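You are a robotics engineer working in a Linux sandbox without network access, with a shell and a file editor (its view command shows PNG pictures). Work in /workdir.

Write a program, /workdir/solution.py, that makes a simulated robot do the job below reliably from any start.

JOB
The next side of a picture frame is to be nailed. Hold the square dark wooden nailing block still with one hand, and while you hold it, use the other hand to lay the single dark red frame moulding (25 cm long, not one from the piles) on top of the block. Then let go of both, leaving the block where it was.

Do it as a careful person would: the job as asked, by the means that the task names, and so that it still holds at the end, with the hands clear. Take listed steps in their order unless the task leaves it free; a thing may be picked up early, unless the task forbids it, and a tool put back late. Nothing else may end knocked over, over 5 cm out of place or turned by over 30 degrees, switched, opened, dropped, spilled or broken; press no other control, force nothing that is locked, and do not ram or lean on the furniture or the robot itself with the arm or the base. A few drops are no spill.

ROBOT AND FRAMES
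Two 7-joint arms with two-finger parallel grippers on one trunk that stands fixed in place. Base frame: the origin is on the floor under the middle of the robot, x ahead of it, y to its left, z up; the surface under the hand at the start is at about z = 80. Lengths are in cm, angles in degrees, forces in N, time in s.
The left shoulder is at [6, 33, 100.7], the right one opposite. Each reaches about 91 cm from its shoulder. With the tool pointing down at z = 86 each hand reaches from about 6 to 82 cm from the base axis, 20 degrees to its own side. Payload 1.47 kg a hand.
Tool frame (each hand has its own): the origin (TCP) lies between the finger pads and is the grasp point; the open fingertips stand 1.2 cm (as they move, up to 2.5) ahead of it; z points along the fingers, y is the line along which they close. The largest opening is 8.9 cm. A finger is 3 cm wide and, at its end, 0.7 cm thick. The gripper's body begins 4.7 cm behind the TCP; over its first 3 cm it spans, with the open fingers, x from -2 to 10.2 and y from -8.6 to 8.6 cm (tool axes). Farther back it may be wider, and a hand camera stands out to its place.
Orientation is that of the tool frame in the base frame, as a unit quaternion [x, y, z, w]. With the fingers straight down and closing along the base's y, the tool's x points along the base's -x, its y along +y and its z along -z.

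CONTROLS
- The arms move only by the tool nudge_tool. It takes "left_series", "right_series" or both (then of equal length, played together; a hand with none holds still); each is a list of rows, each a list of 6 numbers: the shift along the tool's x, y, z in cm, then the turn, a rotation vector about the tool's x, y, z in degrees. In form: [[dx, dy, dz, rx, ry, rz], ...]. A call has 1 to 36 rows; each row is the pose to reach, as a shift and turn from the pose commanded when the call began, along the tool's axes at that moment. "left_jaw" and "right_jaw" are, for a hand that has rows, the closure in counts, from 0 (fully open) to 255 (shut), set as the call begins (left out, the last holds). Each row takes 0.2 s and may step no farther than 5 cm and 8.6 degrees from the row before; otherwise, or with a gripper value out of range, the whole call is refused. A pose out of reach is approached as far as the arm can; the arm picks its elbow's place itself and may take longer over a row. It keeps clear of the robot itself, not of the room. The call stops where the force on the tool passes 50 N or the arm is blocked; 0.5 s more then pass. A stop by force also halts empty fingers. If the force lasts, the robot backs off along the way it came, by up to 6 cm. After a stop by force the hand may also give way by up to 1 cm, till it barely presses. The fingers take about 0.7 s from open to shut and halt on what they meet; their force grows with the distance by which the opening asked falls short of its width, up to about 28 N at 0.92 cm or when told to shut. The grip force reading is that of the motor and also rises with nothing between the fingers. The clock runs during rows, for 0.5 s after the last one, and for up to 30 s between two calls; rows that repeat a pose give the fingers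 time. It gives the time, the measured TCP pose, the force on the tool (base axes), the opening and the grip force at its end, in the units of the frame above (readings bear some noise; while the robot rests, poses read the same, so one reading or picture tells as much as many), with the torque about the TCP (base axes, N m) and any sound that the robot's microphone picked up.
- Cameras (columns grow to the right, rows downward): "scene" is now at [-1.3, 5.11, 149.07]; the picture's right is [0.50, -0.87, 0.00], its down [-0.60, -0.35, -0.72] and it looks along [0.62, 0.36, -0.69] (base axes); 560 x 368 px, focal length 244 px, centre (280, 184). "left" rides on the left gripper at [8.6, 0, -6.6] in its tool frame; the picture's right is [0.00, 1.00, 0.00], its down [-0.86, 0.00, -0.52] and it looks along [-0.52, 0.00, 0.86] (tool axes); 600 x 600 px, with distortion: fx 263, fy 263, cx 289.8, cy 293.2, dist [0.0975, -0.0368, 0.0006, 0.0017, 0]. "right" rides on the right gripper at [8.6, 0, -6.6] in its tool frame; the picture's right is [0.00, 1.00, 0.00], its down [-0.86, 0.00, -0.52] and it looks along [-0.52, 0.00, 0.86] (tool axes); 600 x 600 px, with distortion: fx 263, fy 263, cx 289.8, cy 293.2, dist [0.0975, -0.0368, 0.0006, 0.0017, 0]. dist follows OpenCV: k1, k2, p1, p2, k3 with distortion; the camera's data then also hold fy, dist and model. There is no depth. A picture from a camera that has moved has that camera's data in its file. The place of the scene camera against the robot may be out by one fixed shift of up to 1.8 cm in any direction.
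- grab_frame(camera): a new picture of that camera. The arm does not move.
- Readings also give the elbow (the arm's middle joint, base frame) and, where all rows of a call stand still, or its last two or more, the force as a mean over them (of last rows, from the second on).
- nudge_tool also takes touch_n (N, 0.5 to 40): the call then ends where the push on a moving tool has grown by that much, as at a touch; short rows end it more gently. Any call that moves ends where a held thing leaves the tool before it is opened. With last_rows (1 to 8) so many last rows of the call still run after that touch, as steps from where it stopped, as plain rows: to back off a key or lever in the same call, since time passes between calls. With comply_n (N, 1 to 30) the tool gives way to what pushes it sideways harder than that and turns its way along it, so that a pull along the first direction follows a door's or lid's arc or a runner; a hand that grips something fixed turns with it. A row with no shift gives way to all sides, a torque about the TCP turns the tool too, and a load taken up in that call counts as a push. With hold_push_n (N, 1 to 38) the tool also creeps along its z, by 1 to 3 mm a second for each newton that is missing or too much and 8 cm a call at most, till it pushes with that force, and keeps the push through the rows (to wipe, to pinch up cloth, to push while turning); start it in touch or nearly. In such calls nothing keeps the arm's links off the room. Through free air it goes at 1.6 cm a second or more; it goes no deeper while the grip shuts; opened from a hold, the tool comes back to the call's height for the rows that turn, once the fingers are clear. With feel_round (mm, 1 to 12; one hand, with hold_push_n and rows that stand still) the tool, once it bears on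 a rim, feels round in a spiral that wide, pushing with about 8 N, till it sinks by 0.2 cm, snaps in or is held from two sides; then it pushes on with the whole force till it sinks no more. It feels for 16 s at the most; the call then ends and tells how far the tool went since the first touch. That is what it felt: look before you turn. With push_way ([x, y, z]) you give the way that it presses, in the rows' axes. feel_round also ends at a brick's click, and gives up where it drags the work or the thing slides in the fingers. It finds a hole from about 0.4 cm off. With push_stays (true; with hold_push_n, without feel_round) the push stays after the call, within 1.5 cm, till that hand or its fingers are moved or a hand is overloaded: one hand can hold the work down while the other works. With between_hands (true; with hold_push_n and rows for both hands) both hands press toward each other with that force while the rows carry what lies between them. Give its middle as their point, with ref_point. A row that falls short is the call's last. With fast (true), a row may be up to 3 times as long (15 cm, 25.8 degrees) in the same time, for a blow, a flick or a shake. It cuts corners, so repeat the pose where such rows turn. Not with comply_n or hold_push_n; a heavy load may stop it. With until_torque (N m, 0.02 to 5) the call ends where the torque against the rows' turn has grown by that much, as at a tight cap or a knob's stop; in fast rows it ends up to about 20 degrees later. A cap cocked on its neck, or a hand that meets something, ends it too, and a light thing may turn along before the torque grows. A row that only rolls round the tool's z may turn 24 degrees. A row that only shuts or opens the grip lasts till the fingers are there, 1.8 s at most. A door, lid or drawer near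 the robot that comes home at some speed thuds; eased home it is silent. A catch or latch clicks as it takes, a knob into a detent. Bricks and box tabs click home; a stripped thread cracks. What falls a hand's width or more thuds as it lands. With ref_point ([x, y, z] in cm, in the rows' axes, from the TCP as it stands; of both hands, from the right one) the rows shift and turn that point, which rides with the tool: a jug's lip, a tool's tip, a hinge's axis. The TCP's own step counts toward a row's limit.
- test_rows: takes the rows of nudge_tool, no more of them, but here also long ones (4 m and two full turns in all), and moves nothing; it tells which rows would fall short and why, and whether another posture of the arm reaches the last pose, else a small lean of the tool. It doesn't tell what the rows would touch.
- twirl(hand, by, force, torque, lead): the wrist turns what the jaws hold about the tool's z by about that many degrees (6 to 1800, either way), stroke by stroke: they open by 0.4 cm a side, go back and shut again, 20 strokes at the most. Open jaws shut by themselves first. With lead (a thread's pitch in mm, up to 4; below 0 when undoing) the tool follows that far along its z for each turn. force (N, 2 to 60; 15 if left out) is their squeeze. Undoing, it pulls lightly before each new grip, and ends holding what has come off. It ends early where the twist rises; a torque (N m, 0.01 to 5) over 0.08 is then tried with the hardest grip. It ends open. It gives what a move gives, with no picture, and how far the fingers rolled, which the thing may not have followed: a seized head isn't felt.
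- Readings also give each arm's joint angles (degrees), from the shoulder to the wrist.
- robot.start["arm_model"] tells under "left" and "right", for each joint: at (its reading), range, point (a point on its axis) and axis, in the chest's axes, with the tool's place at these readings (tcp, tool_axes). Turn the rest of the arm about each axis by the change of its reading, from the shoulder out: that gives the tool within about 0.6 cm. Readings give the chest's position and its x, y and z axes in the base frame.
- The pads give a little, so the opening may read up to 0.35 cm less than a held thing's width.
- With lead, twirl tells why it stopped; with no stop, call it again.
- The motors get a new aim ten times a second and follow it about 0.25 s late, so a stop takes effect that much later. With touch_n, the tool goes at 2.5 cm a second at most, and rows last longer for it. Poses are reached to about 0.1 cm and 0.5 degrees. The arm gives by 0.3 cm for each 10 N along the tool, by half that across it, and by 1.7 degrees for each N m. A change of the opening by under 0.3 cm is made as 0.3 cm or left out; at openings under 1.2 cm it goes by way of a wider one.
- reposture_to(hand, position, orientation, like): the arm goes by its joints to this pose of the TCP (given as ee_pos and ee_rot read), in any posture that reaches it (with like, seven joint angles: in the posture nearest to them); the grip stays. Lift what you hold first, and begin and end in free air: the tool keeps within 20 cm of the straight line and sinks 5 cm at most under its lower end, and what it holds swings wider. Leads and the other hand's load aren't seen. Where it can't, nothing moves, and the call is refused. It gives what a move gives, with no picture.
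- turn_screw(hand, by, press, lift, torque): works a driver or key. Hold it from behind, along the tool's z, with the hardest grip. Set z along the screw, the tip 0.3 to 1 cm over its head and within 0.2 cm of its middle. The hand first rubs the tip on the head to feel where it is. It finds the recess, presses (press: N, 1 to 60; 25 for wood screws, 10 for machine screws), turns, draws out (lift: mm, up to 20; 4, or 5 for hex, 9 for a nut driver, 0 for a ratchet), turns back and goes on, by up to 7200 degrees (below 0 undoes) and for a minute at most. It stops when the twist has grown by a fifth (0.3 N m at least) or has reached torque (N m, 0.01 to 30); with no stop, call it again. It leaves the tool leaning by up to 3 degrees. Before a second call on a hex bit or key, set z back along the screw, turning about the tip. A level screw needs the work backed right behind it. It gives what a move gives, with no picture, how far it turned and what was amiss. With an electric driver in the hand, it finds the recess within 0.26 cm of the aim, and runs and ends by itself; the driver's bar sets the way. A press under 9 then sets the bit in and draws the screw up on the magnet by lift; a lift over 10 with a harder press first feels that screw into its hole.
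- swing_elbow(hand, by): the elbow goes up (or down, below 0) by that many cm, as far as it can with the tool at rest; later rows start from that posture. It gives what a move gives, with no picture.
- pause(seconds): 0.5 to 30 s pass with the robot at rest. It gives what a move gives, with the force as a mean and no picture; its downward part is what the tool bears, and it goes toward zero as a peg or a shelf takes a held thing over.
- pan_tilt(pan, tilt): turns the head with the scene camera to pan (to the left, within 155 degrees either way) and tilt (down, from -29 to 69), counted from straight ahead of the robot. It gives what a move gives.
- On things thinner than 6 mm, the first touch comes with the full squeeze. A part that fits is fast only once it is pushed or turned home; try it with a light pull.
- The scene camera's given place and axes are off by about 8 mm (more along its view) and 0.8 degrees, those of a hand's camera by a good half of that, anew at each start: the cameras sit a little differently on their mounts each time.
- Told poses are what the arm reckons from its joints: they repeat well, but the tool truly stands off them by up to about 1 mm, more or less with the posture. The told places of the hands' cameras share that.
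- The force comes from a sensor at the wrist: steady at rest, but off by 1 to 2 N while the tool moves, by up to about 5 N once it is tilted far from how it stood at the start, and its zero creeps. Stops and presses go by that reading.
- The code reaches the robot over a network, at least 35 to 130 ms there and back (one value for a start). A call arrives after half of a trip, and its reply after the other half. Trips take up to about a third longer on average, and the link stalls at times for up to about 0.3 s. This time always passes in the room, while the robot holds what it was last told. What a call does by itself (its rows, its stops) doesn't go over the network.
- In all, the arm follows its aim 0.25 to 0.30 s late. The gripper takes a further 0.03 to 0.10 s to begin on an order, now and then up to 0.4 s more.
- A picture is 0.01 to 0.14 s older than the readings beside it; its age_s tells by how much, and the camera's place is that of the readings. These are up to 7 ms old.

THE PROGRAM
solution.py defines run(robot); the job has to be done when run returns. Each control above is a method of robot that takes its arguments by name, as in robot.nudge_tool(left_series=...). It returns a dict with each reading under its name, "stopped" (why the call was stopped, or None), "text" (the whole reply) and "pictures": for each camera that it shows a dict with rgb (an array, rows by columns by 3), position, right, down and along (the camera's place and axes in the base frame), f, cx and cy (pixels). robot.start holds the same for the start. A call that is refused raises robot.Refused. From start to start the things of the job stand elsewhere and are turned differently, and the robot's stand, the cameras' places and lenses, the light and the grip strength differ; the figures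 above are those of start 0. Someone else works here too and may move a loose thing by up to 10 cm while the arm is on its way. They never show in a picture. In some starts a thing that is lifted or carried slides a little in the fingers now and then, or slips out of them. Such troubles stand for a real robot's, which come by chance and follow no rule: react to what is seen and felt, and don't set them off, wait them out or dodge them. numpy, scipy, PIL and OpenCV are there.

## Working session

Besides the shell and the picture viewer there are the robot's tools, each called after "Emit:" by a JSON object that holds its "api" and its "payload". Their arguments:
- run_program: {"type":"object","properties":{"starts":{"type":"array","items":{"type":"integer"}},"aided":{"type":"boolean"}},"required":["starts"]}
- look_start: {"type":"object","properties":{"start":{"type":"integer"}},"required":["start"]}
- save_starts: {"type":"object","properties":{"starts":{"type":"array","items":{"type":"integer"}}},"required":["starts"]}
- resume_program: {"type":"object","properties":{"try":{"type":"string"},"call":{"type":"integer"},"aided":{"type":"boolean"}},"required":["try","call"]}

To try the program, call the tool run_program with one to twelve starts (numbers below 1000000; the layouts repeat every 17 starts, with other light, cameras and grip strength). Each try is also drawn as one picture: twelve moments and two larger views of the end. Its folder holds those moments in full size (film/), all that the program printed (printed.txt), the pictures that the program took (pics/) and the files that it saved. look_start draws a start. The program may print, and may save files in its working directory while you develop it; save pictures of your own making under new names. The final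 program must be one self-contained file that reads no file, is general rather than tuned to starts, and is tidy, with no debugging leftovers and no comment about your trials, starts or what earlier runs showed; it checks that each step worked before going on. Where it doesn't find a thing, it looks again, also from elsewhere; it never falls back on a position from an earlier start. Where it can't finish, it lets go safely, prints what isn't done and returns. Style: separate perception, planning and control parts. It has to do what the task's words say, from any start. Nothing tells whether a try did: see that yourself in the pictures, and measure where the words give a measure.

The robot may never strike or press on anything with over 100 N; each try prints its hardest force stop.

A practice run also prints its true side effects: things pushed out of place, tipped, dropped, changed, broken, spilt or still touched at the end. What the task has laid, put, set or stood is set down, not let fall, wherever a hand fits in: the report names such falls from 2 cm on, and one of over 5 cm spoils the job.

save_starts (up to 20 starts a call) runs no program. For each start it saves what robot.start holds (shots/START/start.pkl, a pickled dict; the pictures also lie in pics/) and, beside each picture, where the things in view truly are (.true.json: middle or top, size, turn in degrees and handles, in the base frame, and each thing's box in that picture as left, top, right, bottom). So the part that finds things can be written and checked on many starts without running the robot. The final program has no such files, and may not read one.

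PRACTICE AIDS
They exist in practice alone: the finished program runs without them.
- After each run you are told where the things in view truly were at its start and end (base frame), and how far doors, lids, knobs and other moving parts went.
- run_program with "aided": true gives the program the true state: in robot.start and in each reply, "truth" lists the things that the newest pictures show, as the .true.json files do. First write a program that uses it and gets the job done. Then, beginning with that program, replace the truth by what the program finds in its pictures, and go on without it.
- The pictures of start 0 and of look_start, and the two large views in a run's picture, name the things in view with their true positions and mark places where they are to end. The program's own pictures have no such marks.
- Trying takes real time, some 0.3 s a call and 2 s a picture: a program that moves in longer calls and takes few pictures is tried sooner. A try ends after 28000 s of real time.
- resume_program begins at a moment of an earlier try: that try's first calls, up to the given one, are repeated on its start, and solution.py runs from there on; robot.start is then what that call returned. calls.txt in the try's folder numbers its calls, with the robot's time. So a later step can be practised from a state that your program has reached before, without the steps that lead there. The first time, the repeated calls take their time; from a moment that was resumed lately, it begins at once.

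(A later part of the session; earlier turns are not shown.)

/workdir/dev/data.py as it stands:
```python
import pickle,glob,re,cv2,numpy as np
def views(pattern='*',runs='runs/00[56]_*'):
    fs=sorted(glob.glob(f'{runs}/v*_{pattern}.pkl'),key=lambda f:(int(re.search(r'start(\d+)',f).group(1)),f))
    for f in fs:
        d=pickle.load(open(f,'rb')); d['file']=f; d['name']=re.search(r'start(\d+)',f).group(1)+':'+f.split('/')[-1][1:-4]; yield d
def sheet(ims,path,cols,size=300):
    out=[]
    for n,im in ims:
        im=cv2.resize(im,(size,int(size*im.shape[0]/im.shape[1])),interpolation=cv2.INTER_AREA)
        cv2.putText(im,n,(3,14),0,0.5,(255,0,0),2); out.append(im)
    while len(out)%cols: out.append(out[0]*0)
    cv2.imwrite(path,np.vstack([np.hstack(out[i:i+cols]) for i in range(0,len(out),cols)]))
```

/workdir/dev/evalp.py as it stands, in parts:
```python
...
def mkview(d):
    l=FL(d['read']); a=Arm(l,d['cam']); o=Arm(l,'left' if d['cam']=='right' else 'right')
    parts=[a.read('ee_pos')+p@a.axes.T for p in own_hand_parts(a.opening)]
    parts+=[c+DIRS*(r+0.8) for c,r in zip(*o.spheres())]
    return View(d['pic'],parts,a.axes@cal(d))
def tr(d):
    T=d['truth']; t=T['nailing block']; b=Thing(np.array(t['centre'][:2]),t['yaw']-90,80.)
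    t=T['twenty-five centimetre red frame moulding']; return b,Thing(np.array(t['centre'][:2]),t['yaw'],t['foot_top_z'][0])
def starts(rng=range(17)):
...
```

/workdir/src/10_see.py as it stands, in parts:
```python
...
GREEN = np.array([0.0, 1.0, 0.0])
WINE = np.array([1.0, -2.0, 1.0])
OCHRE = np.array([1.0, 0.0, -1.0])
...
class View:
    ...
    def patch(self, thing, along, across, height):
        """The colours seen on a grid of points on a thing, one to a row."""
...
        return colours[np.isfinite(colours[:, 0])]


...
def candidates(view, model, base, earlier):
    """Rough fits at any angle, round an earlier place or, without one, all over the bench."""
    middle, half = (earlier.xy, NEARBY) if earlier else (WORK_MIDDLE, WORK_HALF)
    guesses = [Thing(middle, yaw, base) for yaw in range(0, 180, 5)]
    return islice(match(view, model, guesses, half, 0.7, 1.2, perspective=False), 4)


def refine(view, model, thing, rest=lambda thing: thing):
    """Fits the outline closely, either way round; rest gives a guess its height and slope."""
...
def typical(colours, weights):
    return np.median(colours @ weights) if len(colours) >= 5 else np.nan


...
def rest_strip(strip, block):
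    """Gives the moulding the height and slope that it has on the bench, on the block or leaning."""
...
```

Emit:
{"api": "run_program", "payload": {"starts": [118,0], "aided": true}}

```text
start 118: the program ran to its end; ended at 335 s after 253 calls; force stops 0; side effects: twenty-five centimetre red frame moulding was let fall 4 cm into its place; picture: runs/010_start118/film.png
truly, at the start (base frame, cm): nailing block middle [52.5, -8.3, 81.8], turned 73.0 degrees; twenty-five centimetre red frame moulding middle [62.9, 34.1, 80.9], turned 177.0 degrees; nailing block top [53.3, -8.6, 83.0], turned 72.0 degrees; drill speed switch middle [42.3, -48.7, 82.6], slid to 0.0 (shut 0.0, open 1.0); drill clutch ring middle [48.7, -51.8, 82.5], turned to -0.0 degrees (shut 0.0, open 288.0); drill chuck middle [52.0, -52.0, 82.4], turned to -0.0 degrees (shut 0.0, open 360.0)
truly, at the end (base frame, cm): nailing block middle [52.5, -8.3, 81.8], turned 73.0 degrees; twenty-five centimetre red frame moulding middle [62.2, 34.0, 81.5], turned 160.0 degrees; nailing block top [53.3, -8.6, 83.0], turned 72.0 degrees; green mini drawer middle [74.8, 55.6, 88.0], slid to -0.0 (shut 0.0, open 8.8); mini drawer tower middle [74.8, 56.2, 91.9], turned -90.0 degrees; red mini drawer middle [74.8, 55.6, 99.6], slid to 0.0 (shut 0.0, open 8.8); pink mini drawer middle [74.8, 55.6, 82.2], slid to -0.0 (shut 0.0, open 8.8); silver moulding offcut middle [85.8, 45.7, 80.9], turned 92.0 degrees; yellow mitre guide middle [92.1, 36.6, 81.1], turned -85.0 degrees; drill speed switch middle [42.3, -48.7, 82.6], slid to 0.0 (shut 0.0, open 1.0); drill clutch ring middle [48.7, -51.8, 82.5], turned to -0.0 degrees (shut 0.0, open 288.0); drill chuck middle [52.0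, -52.0, 82.4], turned to -0.0 degrees (shut 0.0, open 360.0); cordless drill middle [42.3, -56.0, 82.5], turned -3.0 degrees; twenty-five centimetre dark brown frame moulding middle [91.2, 59.5, 84.5], turned 95.0 degrees; twenty-five centimetre dark brown frame moulding middle [95.7, 55.0, 84.5], turned -86.0 degrees; drill trigger middle [44.8, -55.8, 82.5], slid to -0.0 (shut 0.0, open 0.8)
truly, parts that move: drill speed switch slides from 0 (shut) to 10 (open) mm: 0 at the start, 0 to 0 on the way, 0 at the end; drill clutch ring turns from 0 (shut) to 288 (open) degrees: -0 at the start, -0 to -0 on the way, -0 at the end; drill chuck turns from 0 (shut) to 360 (open) degrees: -0 at the start, -0 to -0 on the way, -0 at the end; drill trigger slides from 0 (shut) to 8 (open) mm: -0 at the start, -0 to -0 on the way, -0 at the end; red mini drawer slides from 0 (shut) to 88 (open) mm: 0 at the start, 0 to 0 on the way, 0 at the end; blue mini drawer slides from 0 (shut) to 88 (open) mm: -0 at the start, -0 to -0 on the way, -0 at the end; green mini drawer slides from 0 (shut) to 88 (open) mm: -0 at the start, -0 to -0 on the way, -0 at the end; pink mini drawer slides from 0 (shut) to 88 (open) mm: -0 at the start, -0 to -0 on the way, -0 at the end
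SLIP0(3.0,16.3,2.48) SLIP0(3.0,16.8,2.52) ok0 ok0 SLIP0(3.0,16.9,2.48) SLIP0(3.0,16.4,2.48) SLIP0(3.0,16.3,2.48) ok0 ok0 SLIP0(3.0,16.3,2.56) ok0 ok0 SLIP0(3.0,16.3,2.48) SLIP0(3.0,16.5,2.48) SLIP0(3.0,16.7,2.48) SLIP90(3.0,16.5,2.56) ok90 SLIP90(1.8,16.9,1.32) SLIP90(1.8,16.2,1.12) ok90 SLIP90(1.8,16.9,1.32) ok90 SLIP90(1.8,16.6,1.12) ok90

start 0: the program ran to its end; ended at 397 s after 275 calls; force stops 0; side effects: none; picture: runs/010_start0/film.png
truly, at the start (base frame, cm): nailing block middle [55.5, 0.4, 81.8], turned 89.0 degrees; twenty-five centimetre red frame moulding middle [54.0, 37.9, 80.9], turned -87.0 degrees; nailing block top [56.3, 0.4, 83.0], turned 88.0 degrees; drill speed switch middle [42.3, -43.7, 82.6], slid to 0.0 (shut 0.0, open 1.0); drill clutch ring middle [48.7, -46.8, 82.5], turned to -0.0 degrees (shut 0.0, open 288.0); drill chuck middle [52.0, -47.0, 82.4], turned to -0.0 degrees (shut 0.0, open 360.0); cordless drill middle [42.3, -51.0, 82.5], turned -3.0 degrees; red mini drawer middle [74.8, 60.6, 99.6], slid to 0.0 (shut 0.0, open 8.8)
truly, at the end (base frame, cm): nailing block middle [55.5, 0.4, 81.8], turned 89.0 degrees; twenty-five centimetre red frame moulding middle [61.8, 33.5, 80.9], turned -20.0 degrees; nailing block top [56.3, 0.4, 83.0], turned 88.0 degrees; red mini drawer middle [74.8, 60.6, 99.6], slid to 0.0 (shut 0.0, open 8.8); mini drawer tower middle [74.8, 61.2, 91.9], turned -90.0 degrees; pink mini drawer middle [74.8, 60.6, 82.2], slid to -0.0 (shut 0.0, open 8.8); silver moulding offcut middle [85.8, 50.7, 80.9], turned 92.0 degrees; drill speed switch middle [42.3, -43.7, 82.6], slid to 0.0 (shut 0.0, open 1.0); yellow mitre guide middle [92.1, 41.6, 81.1], turned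 -85.0 degrees; drill clutch ring middle [48.7, -46.8, 82.5], turned to -0.0 degrees (shut 0.0, open 288.0); drill chuck middle [52.0, -47.0, 82.4], turned to -0.0 degrees (shut 0.0, open 360.0); cordless drill middle [42.3, -51.0, 82.5], turned -3.0 degrees; drill trigger middle [44.8, -50.8, 82.5], slid to -0.0 (shut 0.0, open 0.8); black spacer strip middle [59.9, -53.8, 80.3], turned -161.0 degrees; charcoal picture frame middle [29.4, -52.4, 82.7], turned -92.0 degrees; black spacer strip middle [58.1, -55.5, 80.3], turned -161.0 degrees
truly, parts that move: drill speed switch slides from 0 (shut) to 10 (open) mm: 0 at the start, 0 to 0 on the way, 0 at the end; drill clutch ring turns from 0 (shut) to 288 (open) degrees: -0 at the start, -0 to -0 on the way, -0 at the end; drill chuck turns from 0 (shut) to 360 (open) degrees: -0 at the start, -0 to -0 on the way, -0 at the end; red mini drawer slides from 0 (shut) to 88 (open) mm: 0 at the start, 0 to 0 on the way, 0 at the end; blue mini drawer slides from 0 (shut) to 88 (open) mm: -0 at the start, -0 to -0 on the way, -0 at the end; green mini drawer slides from 0 (shut) to 88 (open) mm: -0 at the start, -0 to -0 on the way, -0 at the end; pink mini drawer slides from 0 (shut) to 88 (open) mm: -0 at the start, -0 to -0 on the way, -0 at the end; drill trigger slides from 0 (shut) to 8 (open) mm: -0 at the start, -0 to -0 on the way, -0 at the end
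SLIP0(3.01,16.4,2.48) ok0 ok0 ok0 ok0 SLIP0(3.01,16.1,2.56) SLIP90(3.01,16.3,2.56) ok90 SLIP180(1.79,16.4,1.25) ok180 ok180 ok180 ok180 SLIP180(3.01,16.3,2.48) ok180 ok180 SLIP180(3.01,16.5,2.53) ok180 ok180 SLIP180(3.01,16.0,2.56) SLIP180(3.01,16.7,2.43) SLIP180(3.01,16.2,2.53) ok180 ok180
```

```bash
cd /workdir && cat > dev/st.py <<'E'
import sys; sys.path.insert(0,'dev')
from evalp import *
np.set_printoptions(precision=2,suppress=True,linewidth=200)
USE[0]=False
RED=np.array([1.,0,0])
def feat(v,f):
    al=np.linspace(-9,9,37); body=v.patch(f,al,(0.2,0.6,1.0),1.5); bench=np.nanmedian(v.colour,axis=(0,1))
    if len(body)<5: return None
    sides=[v.patch(f,al,s*np.array([3.5,4.5,5.5]),0.) for s in(-1,1)]
    def viv(c): c=c-bench; return np.mean((np.abs(c@OCHRE)>0.75)|(np.abs(c@WINE)>0.6)) if len(c) else 0
    return [f.score,typical(body,WINE),typical(body-bench,WINE),typical(body-bench,RED),typical(body,np.array([1,-1,0])),max(viv(s) for s in sides),np.nanmin([typical(s,GREEN) for s in sides])-typical(body,GREEN)]
T=[];F=[]
ds=[d for t in('lookM','lookB','hoverM','end','parkL','parkR') for d in views(t)]
MN='twenty-five centimetre red frame moulding'
for s,bb,mm in((115,(66.8,-2.2,97),(64.6,24.7,124)),(116,(57.2,13.4,-56),(58.5,41.7,142)),(118,(52.5,-8.3,73),(62.9,34.1,177))):
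    for d in list(views('*',f'runs/007_start{s}'))[:7]:
        d['truth']={'nailing block':{'centre':bb,'yaw':bb[2]},MN:{'centre':mm,'yaw':mm[2],'foot_top_z':[80]}}; ds.append(d)
for d in ds:
    v=mkview(d); b,m=tr(d)
    for r in candidates(v,STRIP,81.,None):
        f=refine(v,STRIP,r,lambda s:rest_strip(s,b))
        if f.score<0.5: continue
        x=feat(v,f)
        if x is None: continue
        if np.linalg.norm(f.xy-m.xy)<2.5: T.append(x)
        elif np.linalg.norm(f.xy-m.xy)>14: F.append((d['name'],f.xy.round(0),x))
T=np.array(T); print('score wine wine-bench red-bench R-G vivid lighter'); print(len(T),np.nanpercentile(T,[0,3,50,97,100],axis=0))
print(len(F)); 
for n,xy,x in F:
    if x[1]>0.15: print(n,xy,np.array(x))
E
python3 dev/st.py 2>&1 | grep -v Warn | head -60
```

```text
score wine wine-bench red-bench R-G vivid lighter
201 [[ 0.54  0.15  0.14 -1.1   0.27  0.    0.48]
 [ 0.65  0.3   0.25 -1.08  0.34  0.    0.68]
 [ 0.86  0.53  0.5  -0.95  0.54  0.    1.25]
 [ 0.92  0.75  0.79 -0.69  0.78  0.    1.51]
 [ 0.92  0.79  0.91 -0.67  0.82  0.    1.55]]
108
0:06_lookM [81. 57.] [ 0.73  1.85  1.84 -0.71  1.29  0.51  1.32]
0:10_lookM [81. 57.] [ 0.73  1.9   1.89 -0.68  1.32  0.52  1.3 ]
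1:06_lookM [81. 57.] [ 0.75  2.    2.02 -0.48  1.38  0.75  1.29]
3:06_lookM [81. 51.] [ 0.59  2.06  2.   -0.55  1.35  0.88  1.31]
4:06_lookM [85. 57.] [ 0.66  1.65  1.63 -0.59  1.13  0.6   1.21]
4:06_lookM [85. 57.] [ 0.66  1.69  1.67 -0.58  1.15  0.59  1.2 ]
7:06_lookM [78. 52.] [ 0.53  1.76  1.69 -0.46  1.16  0.65  1.19]
9:06_lookM [83. 59.] [ 0.51  1.67  1.67 -0.5   1.18  0.88  1.1 ]
10:06_lookM [80. 53.] [ 0.54  1.75  1.7  -0.56  1.14  1.    1.15]
10:10_lookM [80. 53.] [ 0.55  1.48  1.43 -0.61  1.    1.    1.1 ]
11:06_lookM [76. 59.] [ 0.6   2.26  2.23 -0.43  1.57  0.35  1.19]
12:06_lookM [81. 63.] [ 0.61  2.02  1.94 -0.29  1.42  0.6   1.34]
12:06_lookM [84. 62.] [ 0.52  1.81  1.73 -0.34  1.31  0.81  1.25]
15:06_lookM [85. 58.] [ 0.68  2.05  2.02 -0.51  1.38  0.92  1.2 ]
3:07_hoverM [79. 53.] [ 0.63  1.69  1.66 -0.85  1.12  0.32  1.02]
3:07_hoverM [80. 53.] [ 0.63  1.68  1.66 -0.85  1.13  0.32  0.92]
10:11_hoverM [72. 53.] [ 0.72  2.4   2.39 -0.39  1.51  0.5   0.89]
15:07_hoverM [84. 59.] [ 0.58  1.67  1.64 -0.76  1.16  0.32  1.05]
1:01_parkL [80. 58.] [ 0.77  2.24  2.28 -0.4   1.49  0.46  1.28]
1:01_parkL [81. 60.] [ 0.54  0.26  0.31 -0.44  0.31  0.6   0.51]
3:01_parkL [80. 51.] [ 0.67  2.25  2.2  -0.42  1.45  0.83  1.3 ]
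5:01_parkL [81. 59.] [ 0.74  2.21  2.19 -0.45  1.45  0.    1.24]
6:01_parkL [80. 58.] [ 0.76  2.29  2.25 -0.48  1.54  0.53  1.28]
8:01_parkL [80. 53.] [ 0.62  2.22  2.2  -0.45  1.49  0.7   1.25]
11:01_parkL [80. 60.] [ 0.56  2.2   2.16 -0.42  1.52  0.41  1.15]
115:02_survey [82. 57.] [ 0.6   0.16  0.17 -0.7   0.32  0.89  1.06]
116:06_holdblock [80. 62.] [ 0.62  1.89  1.82 -0.46  1.28  0.    1.02]
116:07_searchstrip [80. 62.] [ 0.67  1.88  1.81 -0.61  1.24  0.61  1.24]
116:07_searchstrip [81. 62.] [ 0.6   1.88  1.8  -0.59  1.25  0.79  1.26]
116:07_searchstrip [80. 62.] [ 0.67  1.87  1.8  -0.61  1.24  0.59  1.22]
118:04_survey [81. 53.] [ 0.58  1.78  1.74 -0.49  1.25  0.98  1.24]
118:07_searchstrip [81. 51.] [ 0.51  1.98  1.93 -0.34  1.36  0.85  1.36]
118:07_searchstrip [82. 51.] [ 0.5   1.74  1.69 -0.53  1.23  0.96  1.37]
```

```bash
cd /workdir; ls; ls src dev runs | head -100; wc -l src/*; cat dev/build.sh; cat src/00_head*
```

```text
dev
pics
runs
shots
solution.py
src
src_bak1
start0
dev:
aided1.py
build.sh
data.py
edge.py
evalp.py
hm.py
left_all.png
lib.py
logwrap.py
mont.py
mont2.py
right_all.png
scene_a.png
scene_b.png
slip.py
st.py
st2.py
v.png

runs:
002_start0
003_start0
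004_start0
005_start0
005_start15
006_start1
006_start10
006_start11
006_start12
006_start2
006_start3
006_start4
006_start5
006_start6
006_start7
006_start8
006_start9
007_start115
007_start116
007_start118
008_start115
009_start0
009_start118
010_start0
010_start118

src:
00_head.py
10_see.py
20_plan.py
30_ctrl.py
40_job.py
  125 src/00_head.py
  327 src/10_see.py
  240 src/20_plan.py
  109 src/30_ctrl.py
  250 src/40_job.py
 1051 total
#!/bin/bash
cd /workdir && cat src/00_head.py src/10_see.py src/20_plan.py src/30_ctrl.py src/40_job.py "$@" > solution.py && python3 -c "import ast;ast.parse(open('solution.py').read())" && wc -l solution.py
"""Hold the nailing block down with one hand and lay the red moulding on it with the other.

Lengths are in cm, angles in degrees and forces in N, all in the base frame.
A hand pose is [x, y, z, yaw, pitch]: the hand's camera side heads towards yaw, and
the fingers lean that way by pitch from straight down.
"""
from contextlib import suppress
from dataclasses import dataclass, replace
from itertools import islice, product

import cv2
import numpy as np
from scipy import ndimage
from scipy.spatial.transform import Rotation

TABLE_Z = 80.0

BLOCK_LENGTH, BLOCK_WIDTH, BLOCK_HEIGHT = 25.0, 20.6, 3.0
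LIP_WIDTH, LIP_HEIGHT = 1.6, 0.7
STRIP_LENGTH, STRIP_WIDTH, STRIP_HEIGHT = 25.1, 3.0, 1.8
BLOCK_HALF = np.array([BLOCK_LENGTH, BLOCK_WIDTH]) / 2
STRIP_HALF = np.array([STRIP_LENGTH, STRIP_WIDTH]) / 2

FULL_OPENING = 8.88
WIDE_OPENING, NARROW_OPENING = 6.5, 5.0
FINGER_HALF_WIDTH, FINGER_THICKNESS = 1.5, 1.6
TCP_TO_WRIST, WRIST_OFFSET, ARM_LENGTH = 24.7, 7.6, 64.9


class Trouble(Exception):
    """A step did not work out."""


class Miss(Trouble):
    """The moulding was missed or lost; it can be tried again with the block still held."""


# ----------------------------------------------------------------------------- geometry

def heading(yaw):
    angle = np.radians(yaw)
    return np.stack([np.cos(angle), np.sin(angle)], axis=-1)


def bearing(vector):
    return np.degrees(np.arctan2(vector[..., 1], vector[..., 0]))


def wrap(angle, period=360.0):
    return (angle + period / 2) % period - period / 2


def tool_axes(pose):
    """Rotation matrices (tool to base) of hand poses."""
    pose = np.asarray(pose, float)
    flat, pitch = heading(pose[..., 3]), np.radians(pose[..., 4:5])
    x = np.concatenate([flat * np.cos(pitch), np.sin(pitch)], axis=-1)
    z = np.concatenate([flat * np.sin(pitch), -np.cos(pitch)], axis=-1)
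    return np.stack([x, np.cross(z, x), z], axis=-1)


def raised(pose, by):
    return np.asarray(pose, float) + [0, 0, by, 0, 0]


def grid_of(*axes):
    """All combinations of the values, one to a row."""
    return np.array(list(product(*axes)), float)


def interpolate(way, step, turn):
    """Poses along the waypoints after the first, at most step and turn apart."""
    poses = []
    for start, end in zip(way[:-1], way[1:]):
        change = np.asarray(end, float) - start
        count = max(np.linalg.norm(change[:3]) / step, np.linalg.norm(change[3:]) / turn, 1)
        count = int(np.ceil(count))
        poses += [start + change * k / count for k in range(1, count + 1)]
    return np.array(poses)


def tip_depth(opening, pitch):
    """How far the lowest corner of the fingers lies under the TCP."""
    ahead = np.interp(opening, [0, 3.0, 4.0, 5.4, 6.8, 8.9], [2.45, 2.52, 2.43, 2.24, 1.95, 1.25])
    return ahead * np.cos(np.radians(pitch)) + FINGER_HALF_WIDTH * np.abs(np.sin(np.radians(pitch)))


@dataclass(frozen=True)
class Thing:
    """Where a thing lies: its middle, the direction of its length and the level under it.

    The block's length points from its lip to its open end. With a slope, the end that
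    the length points to is the higher one.
    """
    xy: np.ndarray
    yaw: float
    base: float
    slope: float = 0.0
    score: float = 0.0

    def axes(self):
        return np.stack([heading(self.yaw), heading(self.yaw + 90)])

    def to_base(self, local):
        return self.xy + np.asarray(local) @ self.axes()

    def to_local(self, xy):
        return (np.asarray(xy) - self.xy) @ self.axes().T

    def place(self, points):
        """Points given along, across and above the thing's underside, in the base frame."""
        rise = points[:, 0] * np.sin(np.radians(self.slope))
        return np.column_stack([self.to_base(points[:, :2]), self.base + rise + points[:, 2]])

    def distance_from(self, half_size, xy):
        """How far places lie outside a rectangle round the thing's middle."""
        return np.linalg.norm(np.maximum(np.abs(self.to_local(xy)) - half_size, 0), axis=-1)

    def is_near(self, other, distance, turn):
        return (np.linalg.norm(self.xy - other.xy) < distance
                and abs(wrap(self.yaw - other.yaw, 180)) < turn)

    def __str__(self):
        return f"({self.xy[0]:.1f}, {self.xy[1]:.1f}, {self.base:.1f}) at {wrap(self.yaw):.0f} degrees"
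```

```bash
cd /workdir; cat src/10_see*
```

```text
# ----------------------------------------------------------------------------- perception

WORK_MIDDLE, WORK_HALF = np.array([62.0, 0.0]), np.array([33.0, 60.0])
NEARBY = 13.0

BLOCK_CORNERS = np.array(
    [*product((-BLOCK_LENGTH / 2, BLOCK_LENGTH / 2), (-BLOCK_WIDTH / 2, BLOCK_WIDTH / 2), (0, BLOCK_HEIGHT)),
     *product((-BLOCK_LENGTH / 2, LIP_WIDTH - BLOCK_LENGTH / 2), (-BLOCK_WIDTH / 2, BLOCK_WIDTH / 2),
              (BLOCK_HEIGHT + LIP_HEIGHT,))])
STRIP_PROFILE = ((1.5, 0.0), (1.5, 1.3), (0.8, STRIP_HEIGHT), (-1.5, 1.0), (-1.5, 0.0))
STRIP_CORNERS = np.array([(end * (STRIP_LENGTH / 2 - STRIP_WIDTH / 2 + across), across, height)
                          for end in (-1, 1) for across, height in STRIP_PROFILE])

# Weights on the logarithms of red, green and blue.
GREEN = np.array([0.0, 1.0, 0.0])
WINE = np.array([1.0, -2.0, 1.0])
OCHRE = np.array([1.0, 0.0, -1.0])
STRIP_TINT = np.array([0.5, -2.0, 0.5])
BLOCK_TINT = np.array([0.3, 0.0, -1.3])


def own_hand_parts(opening):
    """Convex parts of a hand that its own camera sees, in the tool frame."""
    tip, inner = tip_depth(opening, 0) + 0.2, opening / 2 - 0.3
    parts = [grid_of((-3, 4.0), (-12, 12), (-6, -4.6))]
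    for side in (-1, 1):
        end = grid_of((-1.8, 1.8), side * np.array([inner, inner + 1.4]), (tip,))
        root = grid_of((-1.8, 2.0), side * np.array([inner, inner + 3.0]), (tip - 5,))
        knuckle = grid_of((-1.8, 2.0), side * np.array([inner, inner + 6.5]), (-5.5,))
        parts += [np.vstack([end, root]), np.vstack([root, knuckle])]
    return parts


def ball_parts(centres, radii):
    """Convex parts that cover spheres."""
    ways = grid_of(*[(-1, 0, 1)] * 3)
    ways /= np.maximum(np.linalg.norm(ways, axis=1, keepdims=True), 1)
    return [centre + (radius + 0.8) * ways for centre, radius in zip(centres, radii)]


class View:
    """An undistorted picture as logarithms of colour, NaN wherever the robot is in the way."""

    def __init__(self, picture, hidden_parts=(), eye_shift=0.0):
        lens = np.array([[picture["f"], 0, picture["cx"]],
                         [0, picture.get("fy", picture["f"]), picture["cy"]], [0, 0, 1]], float)
        rgb = np.asarray(picture["rgb"], np.float32)
        distortion = np.asarray(picture.get("dist", np.zeros(5)), float)
        maps = cv2.initUndistortRectifyMap(lens, distortion, None, lens, rgb.shape[1::-1], cv2.CV_32FC1)
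        self.eye = np.asarray(picture["position"], float) + eye_shift
        self.matrix = lens @ np.array([picture["right"], picture["down"], picture["along"]], float)
        self.colour = self.lookup(np.log(cv2.GaussianBlur(rgb, (0, 0), 0.8) + 10), *maps)
        self.colour[self.covered_by(hidden_parts)] = np.nan

    @staticmethod
    def lookup(image, columns, rows):
        return cv2.remap(image, columns.astype(np.float32), rows.astype(np.float32),
                         cv2.INTER_LINEAR, borderValue=(np.nan,) * 4)

    def project(self, points):
        rays = (points - self.eye) @ self.matrix.T
        return rays[..., :2] / np.maximum(rays[..., 2:], 0.5), rays[..., 2] > 0.5

    def covered_by(self, parts):
        mask = np.zeros(self.colour.shape[:2], np.uint8)
        for part in parts:
            pixels, ahead = self.project(part)
            if ahead.sum() >= 3:
                cv2.fillConvexPoly(mask, cv2.convexHull(pixels[ahead].astype(np.int32)), 1)
        return mask > 0

    def sample(self, points, image=None):
        """The picture (or an image laid over it) at a two-dimensional array of points."""
        pixels, ahead = self.project(points)
        pixels = np.where(ahead[..., None], pixels, -10)
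        return self.lookup(self.colour if image is None else image, pixels[..., 0], pixels[..., 1])

    def patch(self, thing, along, across, height):
        """The colours seen on a grid of points on a thing, one to a row."""
        colours = self.sample(thing.place(grid_of(along, across, (height,)))[None])[0]
        return colours[np.isfinite(colours[:, 0])]


def mounting_error(view, tcp, axes, opening):
    """How far a hand camera sits from its told place (tool frame), judged by the open fingers."""
    inner = opening / 2
    rim = np.array([[1.45, inner + 0.7, -2.0], [1.45, inner + 0.7, 1.0], [1.3, inner + 0.65, 1.1],
                    [1.3, inner + 0.05, 1.1], [-1.3, inner, 1.1], [-1.45, inner, -2.0]])
    points, normals = [], []
    for side in (-1, 1):
        corners = tcp + (rim * [1, side, 1]) @ axes.T
        pixels = view.project(corners)[0]
        for k in (0, 2, 3, 4):
            along = (pixels[k + 1] - pixels[k]) / np.linalg.norm(pixels[k + 1] - pixels[k])
            points += list(np.linspace(corners[k], corners[k + 1], 10)[1:-1])
            normals += [side * along[::-1] * [-1, 1]] * 8
    brightness = np.ascontiguousarray(view.colour[..., 1])
    shift = np.zeros(3)
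    for spacing, step in ((0.18, 5.0), (0.04, 1.5)):
        shifts = shift + spacing * grid_of(*[range(-9, 10)] * 3)
        pixels = view.project(np.array(points) - (shifts @ axes.T)[:, None])[0]
        outside, inside = (view.lookup(brightness, *np.moveaxis(pixels + way * np.array(normals), -1, 0))
                           for way in (step, -step))
        scores = np.nan_to_num(saturated(outside - inside)).mean(axis=1)
        shift = shifts[np.argmax(scores)]
    return shift, scores.max()


def saturated(contrast):
    return contrast / np.sqrt(contrast ** 2 + 0.25)


def level_grid(middle, half_cells, cell, z):
    xs, ys = (middle[k] + cell * np.arange(-half_cells[k], half_cells[k] + 1) for k in (0, 1))
    return np.stack(np.broadcast_arrays(xs[:, None], ys[None, :], z), axis=-1)


@dataclass(frozen=True)
class Model:
    """A thing's corners, the height at which its outline shows and the tint that sets it off."""
    corners: np.ndarray
    rim: float
    tint: np.ndarray
    spacing: float
    least_seen: float

    def outline(self, thing, eye):
        """Points on the outline, as cast from the eye onto the rim's level, and their normals."""
        points = self.place_on_rim(thing, eye)
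        hull = cv2.convexHull(points.astype(np.float32))[:, 0].astype(float)
        edges = np.roll(hull, -1, axis=0) - hull
        lengths = np.linalg.norm(edges, axis=1)
        starts = np.cumsum(lengths) - lengths
        stations = np.arange(self.spacing / 2, lengths.sum(), self.spacing)
        edge = np.searchsorted(starts, stations) - 1
        along = edges[edge] / lengths[edge, None]
        return hull[edge] + along * (stations - starts[edge])[:, None], along[:, ::-1] * [1, -1]

    def place_on_rim(self, thing, eye):
        points = thing.place(self.corners)
        if eye is None:
            return points[:, :2] - thing.xy
        scale = (eye[2] - thing.base - self.rim) / (eye[2] - points[:, 2:])
        return eye[:2] + (points[:, :2] - eye[:2]) * scale - thing.xy


BLOCK = Model(BLOCK_CORNERS, 2.5, BLOCK_TINT, 1.8, 0.5)
STRIP = Model(STRIP_CORNERS, 1.0, STRIP_TINT, 1.0, 0.35)


def match(view, model, guesses, half, cell, step, perspective=True):
    """Slides each guess's outline over the view; yields the best fits, apart from one another.

    A fit's score is the mean contrast, from -1 to 1, between points step inside and outside it.
    """
    first = guesses[0]
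    window = np.ceil(np.broadcast_to(half, 2) / cell).astype(int)
    border = int((np.linalg.norm(model.corners[:, :2], axis=1).max() + step + 8) / cell)
    image = view.sample(level_grid(first.xy, window + border, cell, first.base + model.rim))
    image = image @ model.tint.astype(np.float32)
    size = 2 * window + 1

    def shifted(offset):
        row, column = border + np.clip(np.rint(offset / cell).astype(int), -border, border)
        return image[row:row + size[0], column:column + size[1]]

    scores = []
    for guess in guesses:
        points, normals = model.outline(guess, view.eye if perspective else None)
        contrast = np.array([shifted(p - step * n) - shifted(p + step * n) for p, n in zip(points, normals)])
        seen = np.isfinite(contrast).mean(axis=0)
        total = np.nan_to_num(saturated(contrast)).mean(axis=0)
        scores.append(np.where(seen > model.least_seen, total / (0.15 + 0.85 * seen), -1.0))
    scores = np.array(scores)
    while scores.max() > 0:
        index, row, column = np.unravel_index(np.argmax(scores), scores.shape)
        yield replace(guesses[index], xy=first.xy + cell * ([row, column] - window),
                      score=float(scores[index, row, column]))
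        apart = int(3.0 / cell)
        scores[:, max(row - apart, 0):row + apart + 1, max(column - apart, 0):column + apart + 1] = -1


def candidates(view, model, base, earlier):
    """Rough fits at any angle, round an earlier place or, without one, all over the bench."""
    middle, half = (earlier.xy, NEARBY) if earlier else (WORK_MIDDLE, WORK_HALF)
    guesses = [Thing(middle, yaw, base) for yaw in range(0, 180, 5)]
    return islice(match(view, model, guesses, half, 0.7, 1.2, perspective=False), 4)


def refine(view, model, thing, rest=lambda thing: thing):
    """Fits the outline closely, either way round; rest gives a guess its height and slope."""
    for half, cell, step, turns in ((3.0, 0.25, 0.7, np.arange(-6, 6.1, 1.5)),
                                    (1.0, 0.12, 0.35, np.arange(-1.5, 1.6, 0.5))):
        thing = rest(thing)
        guesses = [replace(thing, yaw=thing.yaw + turn + flip, slope=thing.slope * (-1 if flip else 1))
                   for turn in turns for flip in (0, 180)]
        thing = next(match(view, model, guesses, half, cell, step), replace(thing, score=0.0))
    return rest(thing)


def typical(colours, weights):
    return np.median(colours @ weights) if len(colours) >= 5 else np.nan


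def face_lip(view, block, earlier):
    """Turns the block's length so that it points away from the black lip."""
    across = np.linspace(-8, 8, 17)
    wood = typical(view.patch(block, np.linspace(-8, 8, 9), across, BLOCK_HEIGHT), OCHRE + GREEN)
    ends = [view.patch(block, end * np.array([11.4, 11.7, 12.0]), across, BLOCK_HEIGHT + 0.3) for end in (-1, 1)]
    blackness = np.nan_to_num([wood - typical(end, OCHRE + GREEN) for end in ends], nan=0.5)
    flip = blackness[1] > blackness[0]
    if earlier is not None and abs(blackness[1] - blackness[0]) < 0.4:
        flip = abs(wrap(block.yaw - earlier.yaw)) > 90
    return replace(block, yaw=wrap(block.yaw + 180 * flip))


def block_is_wooden(view, block):
    """Its top has to be brown, and darker than the bench beside it."""
    along = np.linspace(-10, 10, 15)
    top = view.patch(block, along, np.linspace(-8.5, 8.5, 15), BLOCK_HEIGHT)
    beside = view.patch(block, along, (-15, -13.5, 13.5, 15), 0.0)
    return (typical(top, OCHRE) > 0.25 and typical(top, WINE) < 0.2
            and typical(beside, GREEN) - typical(top, GREEN) > 0.15)


def best_of(fits):
    return max(filter(None, fits), key=lambda fit: fit.score, default=None)


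def find_block(view, earlier=None):
    """The block, or None. An earlier sight of it stands unless another place fits clearly better."""
    base = earlier.base if earlier else TABLE_Z
    fits = [refine(view, BLOCK, rough) for rough in candidates(view, BLOCK, base, earlier)]
    best = best_of(fit for fit in fits if fit.score > 0.45 and block_is_wooden(view, fit))
    if best and earlier:
        again = refine(view, BLOCK, earlier)
        if again.is_near(earlier, 1.5, 5.0) and again.score > best.score - 0.1:
            return earlier
    return best and face_lip(view, best, earlier)


def rest_strip(strip, block):
    """Gives the moulding the height and slope that it has on the bench, on the block or leaning."""
    stations = np.linspace(-1, 1, 45) * (STRIP_LENGTH / 2 - 2.0)
    over = stations[block.distance_from(BLOCK_HALF, strip.to_base(np.outer(stations, [1, 0]))) == 0]
    if not len(over):
        return replace(strip, base=block.base, slope=0.0)
    edge = over[np.argmin(np.abs(over))]
    if abs(edge) < 0.1:
        return replace(strip, base=block.base + BLOCK_HEIGHT, slope=0.0)
    rise = BLOCK_HEIGHT / (STRIP_LENGTH / 2 + abs(edge))
    return replace(strip, base=block.base + rise * STRIP_LENGTH / 2,
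                   slope=np.sign(edge) * np.degrees(np.arcsin(rise)))


def strip_is_red_and_single(view, strip):
    """It has to be wine red, and darker than what lies along either side of it."""
    along = np.linspace(-9, 9, 37)
    body = view.patch(strip, along, (0.2, 0.6, 1.0), 1.5)
    sides = [view.patch(strip, along, side * np.array([3.5, 4.5]), 0.0) for side in (-1, 1)]
    lighter = np.array([typical(side, GREEN) for side in sides]) - typical(body, GREEN)
    return typical(body, WINE) - typical(np.vstack(sides), WINE) > 0.15 and not np.any(lighter < 0.15)


def find_strip(view, block, earlier=None):
    """The moulding, or None; with an earlier sight of it, only near there."""
    base = earlier.base if earlier else block.base + 1.0
    fits = [refine(view, STRIP, rough, lambda strip: rest_strip(strip, block))
            for rough in candidates(view, STRIP, base, earlier)]
    return best_of(fit for fit in fits if fit.score > 0.5 and strip_is_red_and_single(view, fit))


class HeightMap:
    """Room that things on the bench may fill: what no view has shown against the bare bench."""
    CELL, CELLS = 2.0, np.array([40, 85, 22])
    CORNER = np.array([34.0, -84.0, TABLE_Z])

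    def __init__(self):
        self.points = self.CORNER + self.CELL * np.moveaxis(np.indices(self.CELLS), 0, -1)
        self.clear = np.zeros(self.CELLS, bool)
        self.covered = np.zeros(self.CELLS[:2], bool)

    def add(self, view):
        change = np.nan_to_num(view.colour - np.nanmedian(view.colour, axis=(0, 1)))
        odd = (np.abs(change @ OCHRE) > 0.75) | (np.abs(change @ WINE) > 0.6) | (change @ GREEN < -1.0)
        odd = cv2.dilate(odd.astype(np.float32), cv2.getStructuringElement(cv2.MORPH_ELLIPSE, (31, 31)))
        odd[np.isnan(view.colour[..., 0])] = np.nan
        seen = view.sample(self.points.reshape(-1, self.CELLS[2], 3), odd).reshape(self.CELLS)
        self.clear |= seen < 0.5
        self.covered |= seen[..., 0] > 0.5

    def gaps(self, block, strip):
        """A function that tells how far spheres stay from bulky things other than the work."""
        feet = ~self.clear[..., 0]
        for thing, half_size in ((block, BLOCK_HALF), (strip, STRIP_HALF)):
            if thing:
                feet &= thing.distance_from(half_size, self.points[:, :, 0, :2]) > 4.5
        feet = ndimage.binary_opening(feet, np.ones((6, 6))) & self.covered
        filled = feet[..., None] & ~np.logical_or.accumulate(self.clear, axis=2)
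        room = np.full(self.CELLS, np.inf)
        if filled.any():
            room = ndimage.distance_transform_edt(~filled, sampling=self.CELL) - self.CELL / 2

        def gap(centres, radii):
            cells = np.clip(np.rint((centres - self.CORNER) / self.CELL).astype(int), 0, self.CELLS - 1)
            return (room[tuple(np.moveaxis(cells, -1, 0))] - radii).min(axis=-1)

        return gap


class Camera:
    """A hand's camera; it learns its mounting error from its best sight of the open fingers."""

    def __init__(self, arm, other_arm):
        self.arm, self.other_arm = arm, other_arm
        self.error, self.best_score = np.zeros(3), 0.57

    def look(self):
        picture = self.arm.picture()
        tcp, axes, opening = self.arm.position, self.arm.axes, self.arm.opening
        if opening > FULL_OPENING - 0.2:
            error, score = mounting_error(View(picture), tcp, axes, opening)
            if score > self.best_score:
                self.error, self.best_score = error, score
        hidden = [tcp + part @ axes.T for part in own_hand_parts(opening)]
        return View(picture, hidden + ball_parts(*self.other_arm.spheres()), axes @ self.error)
```

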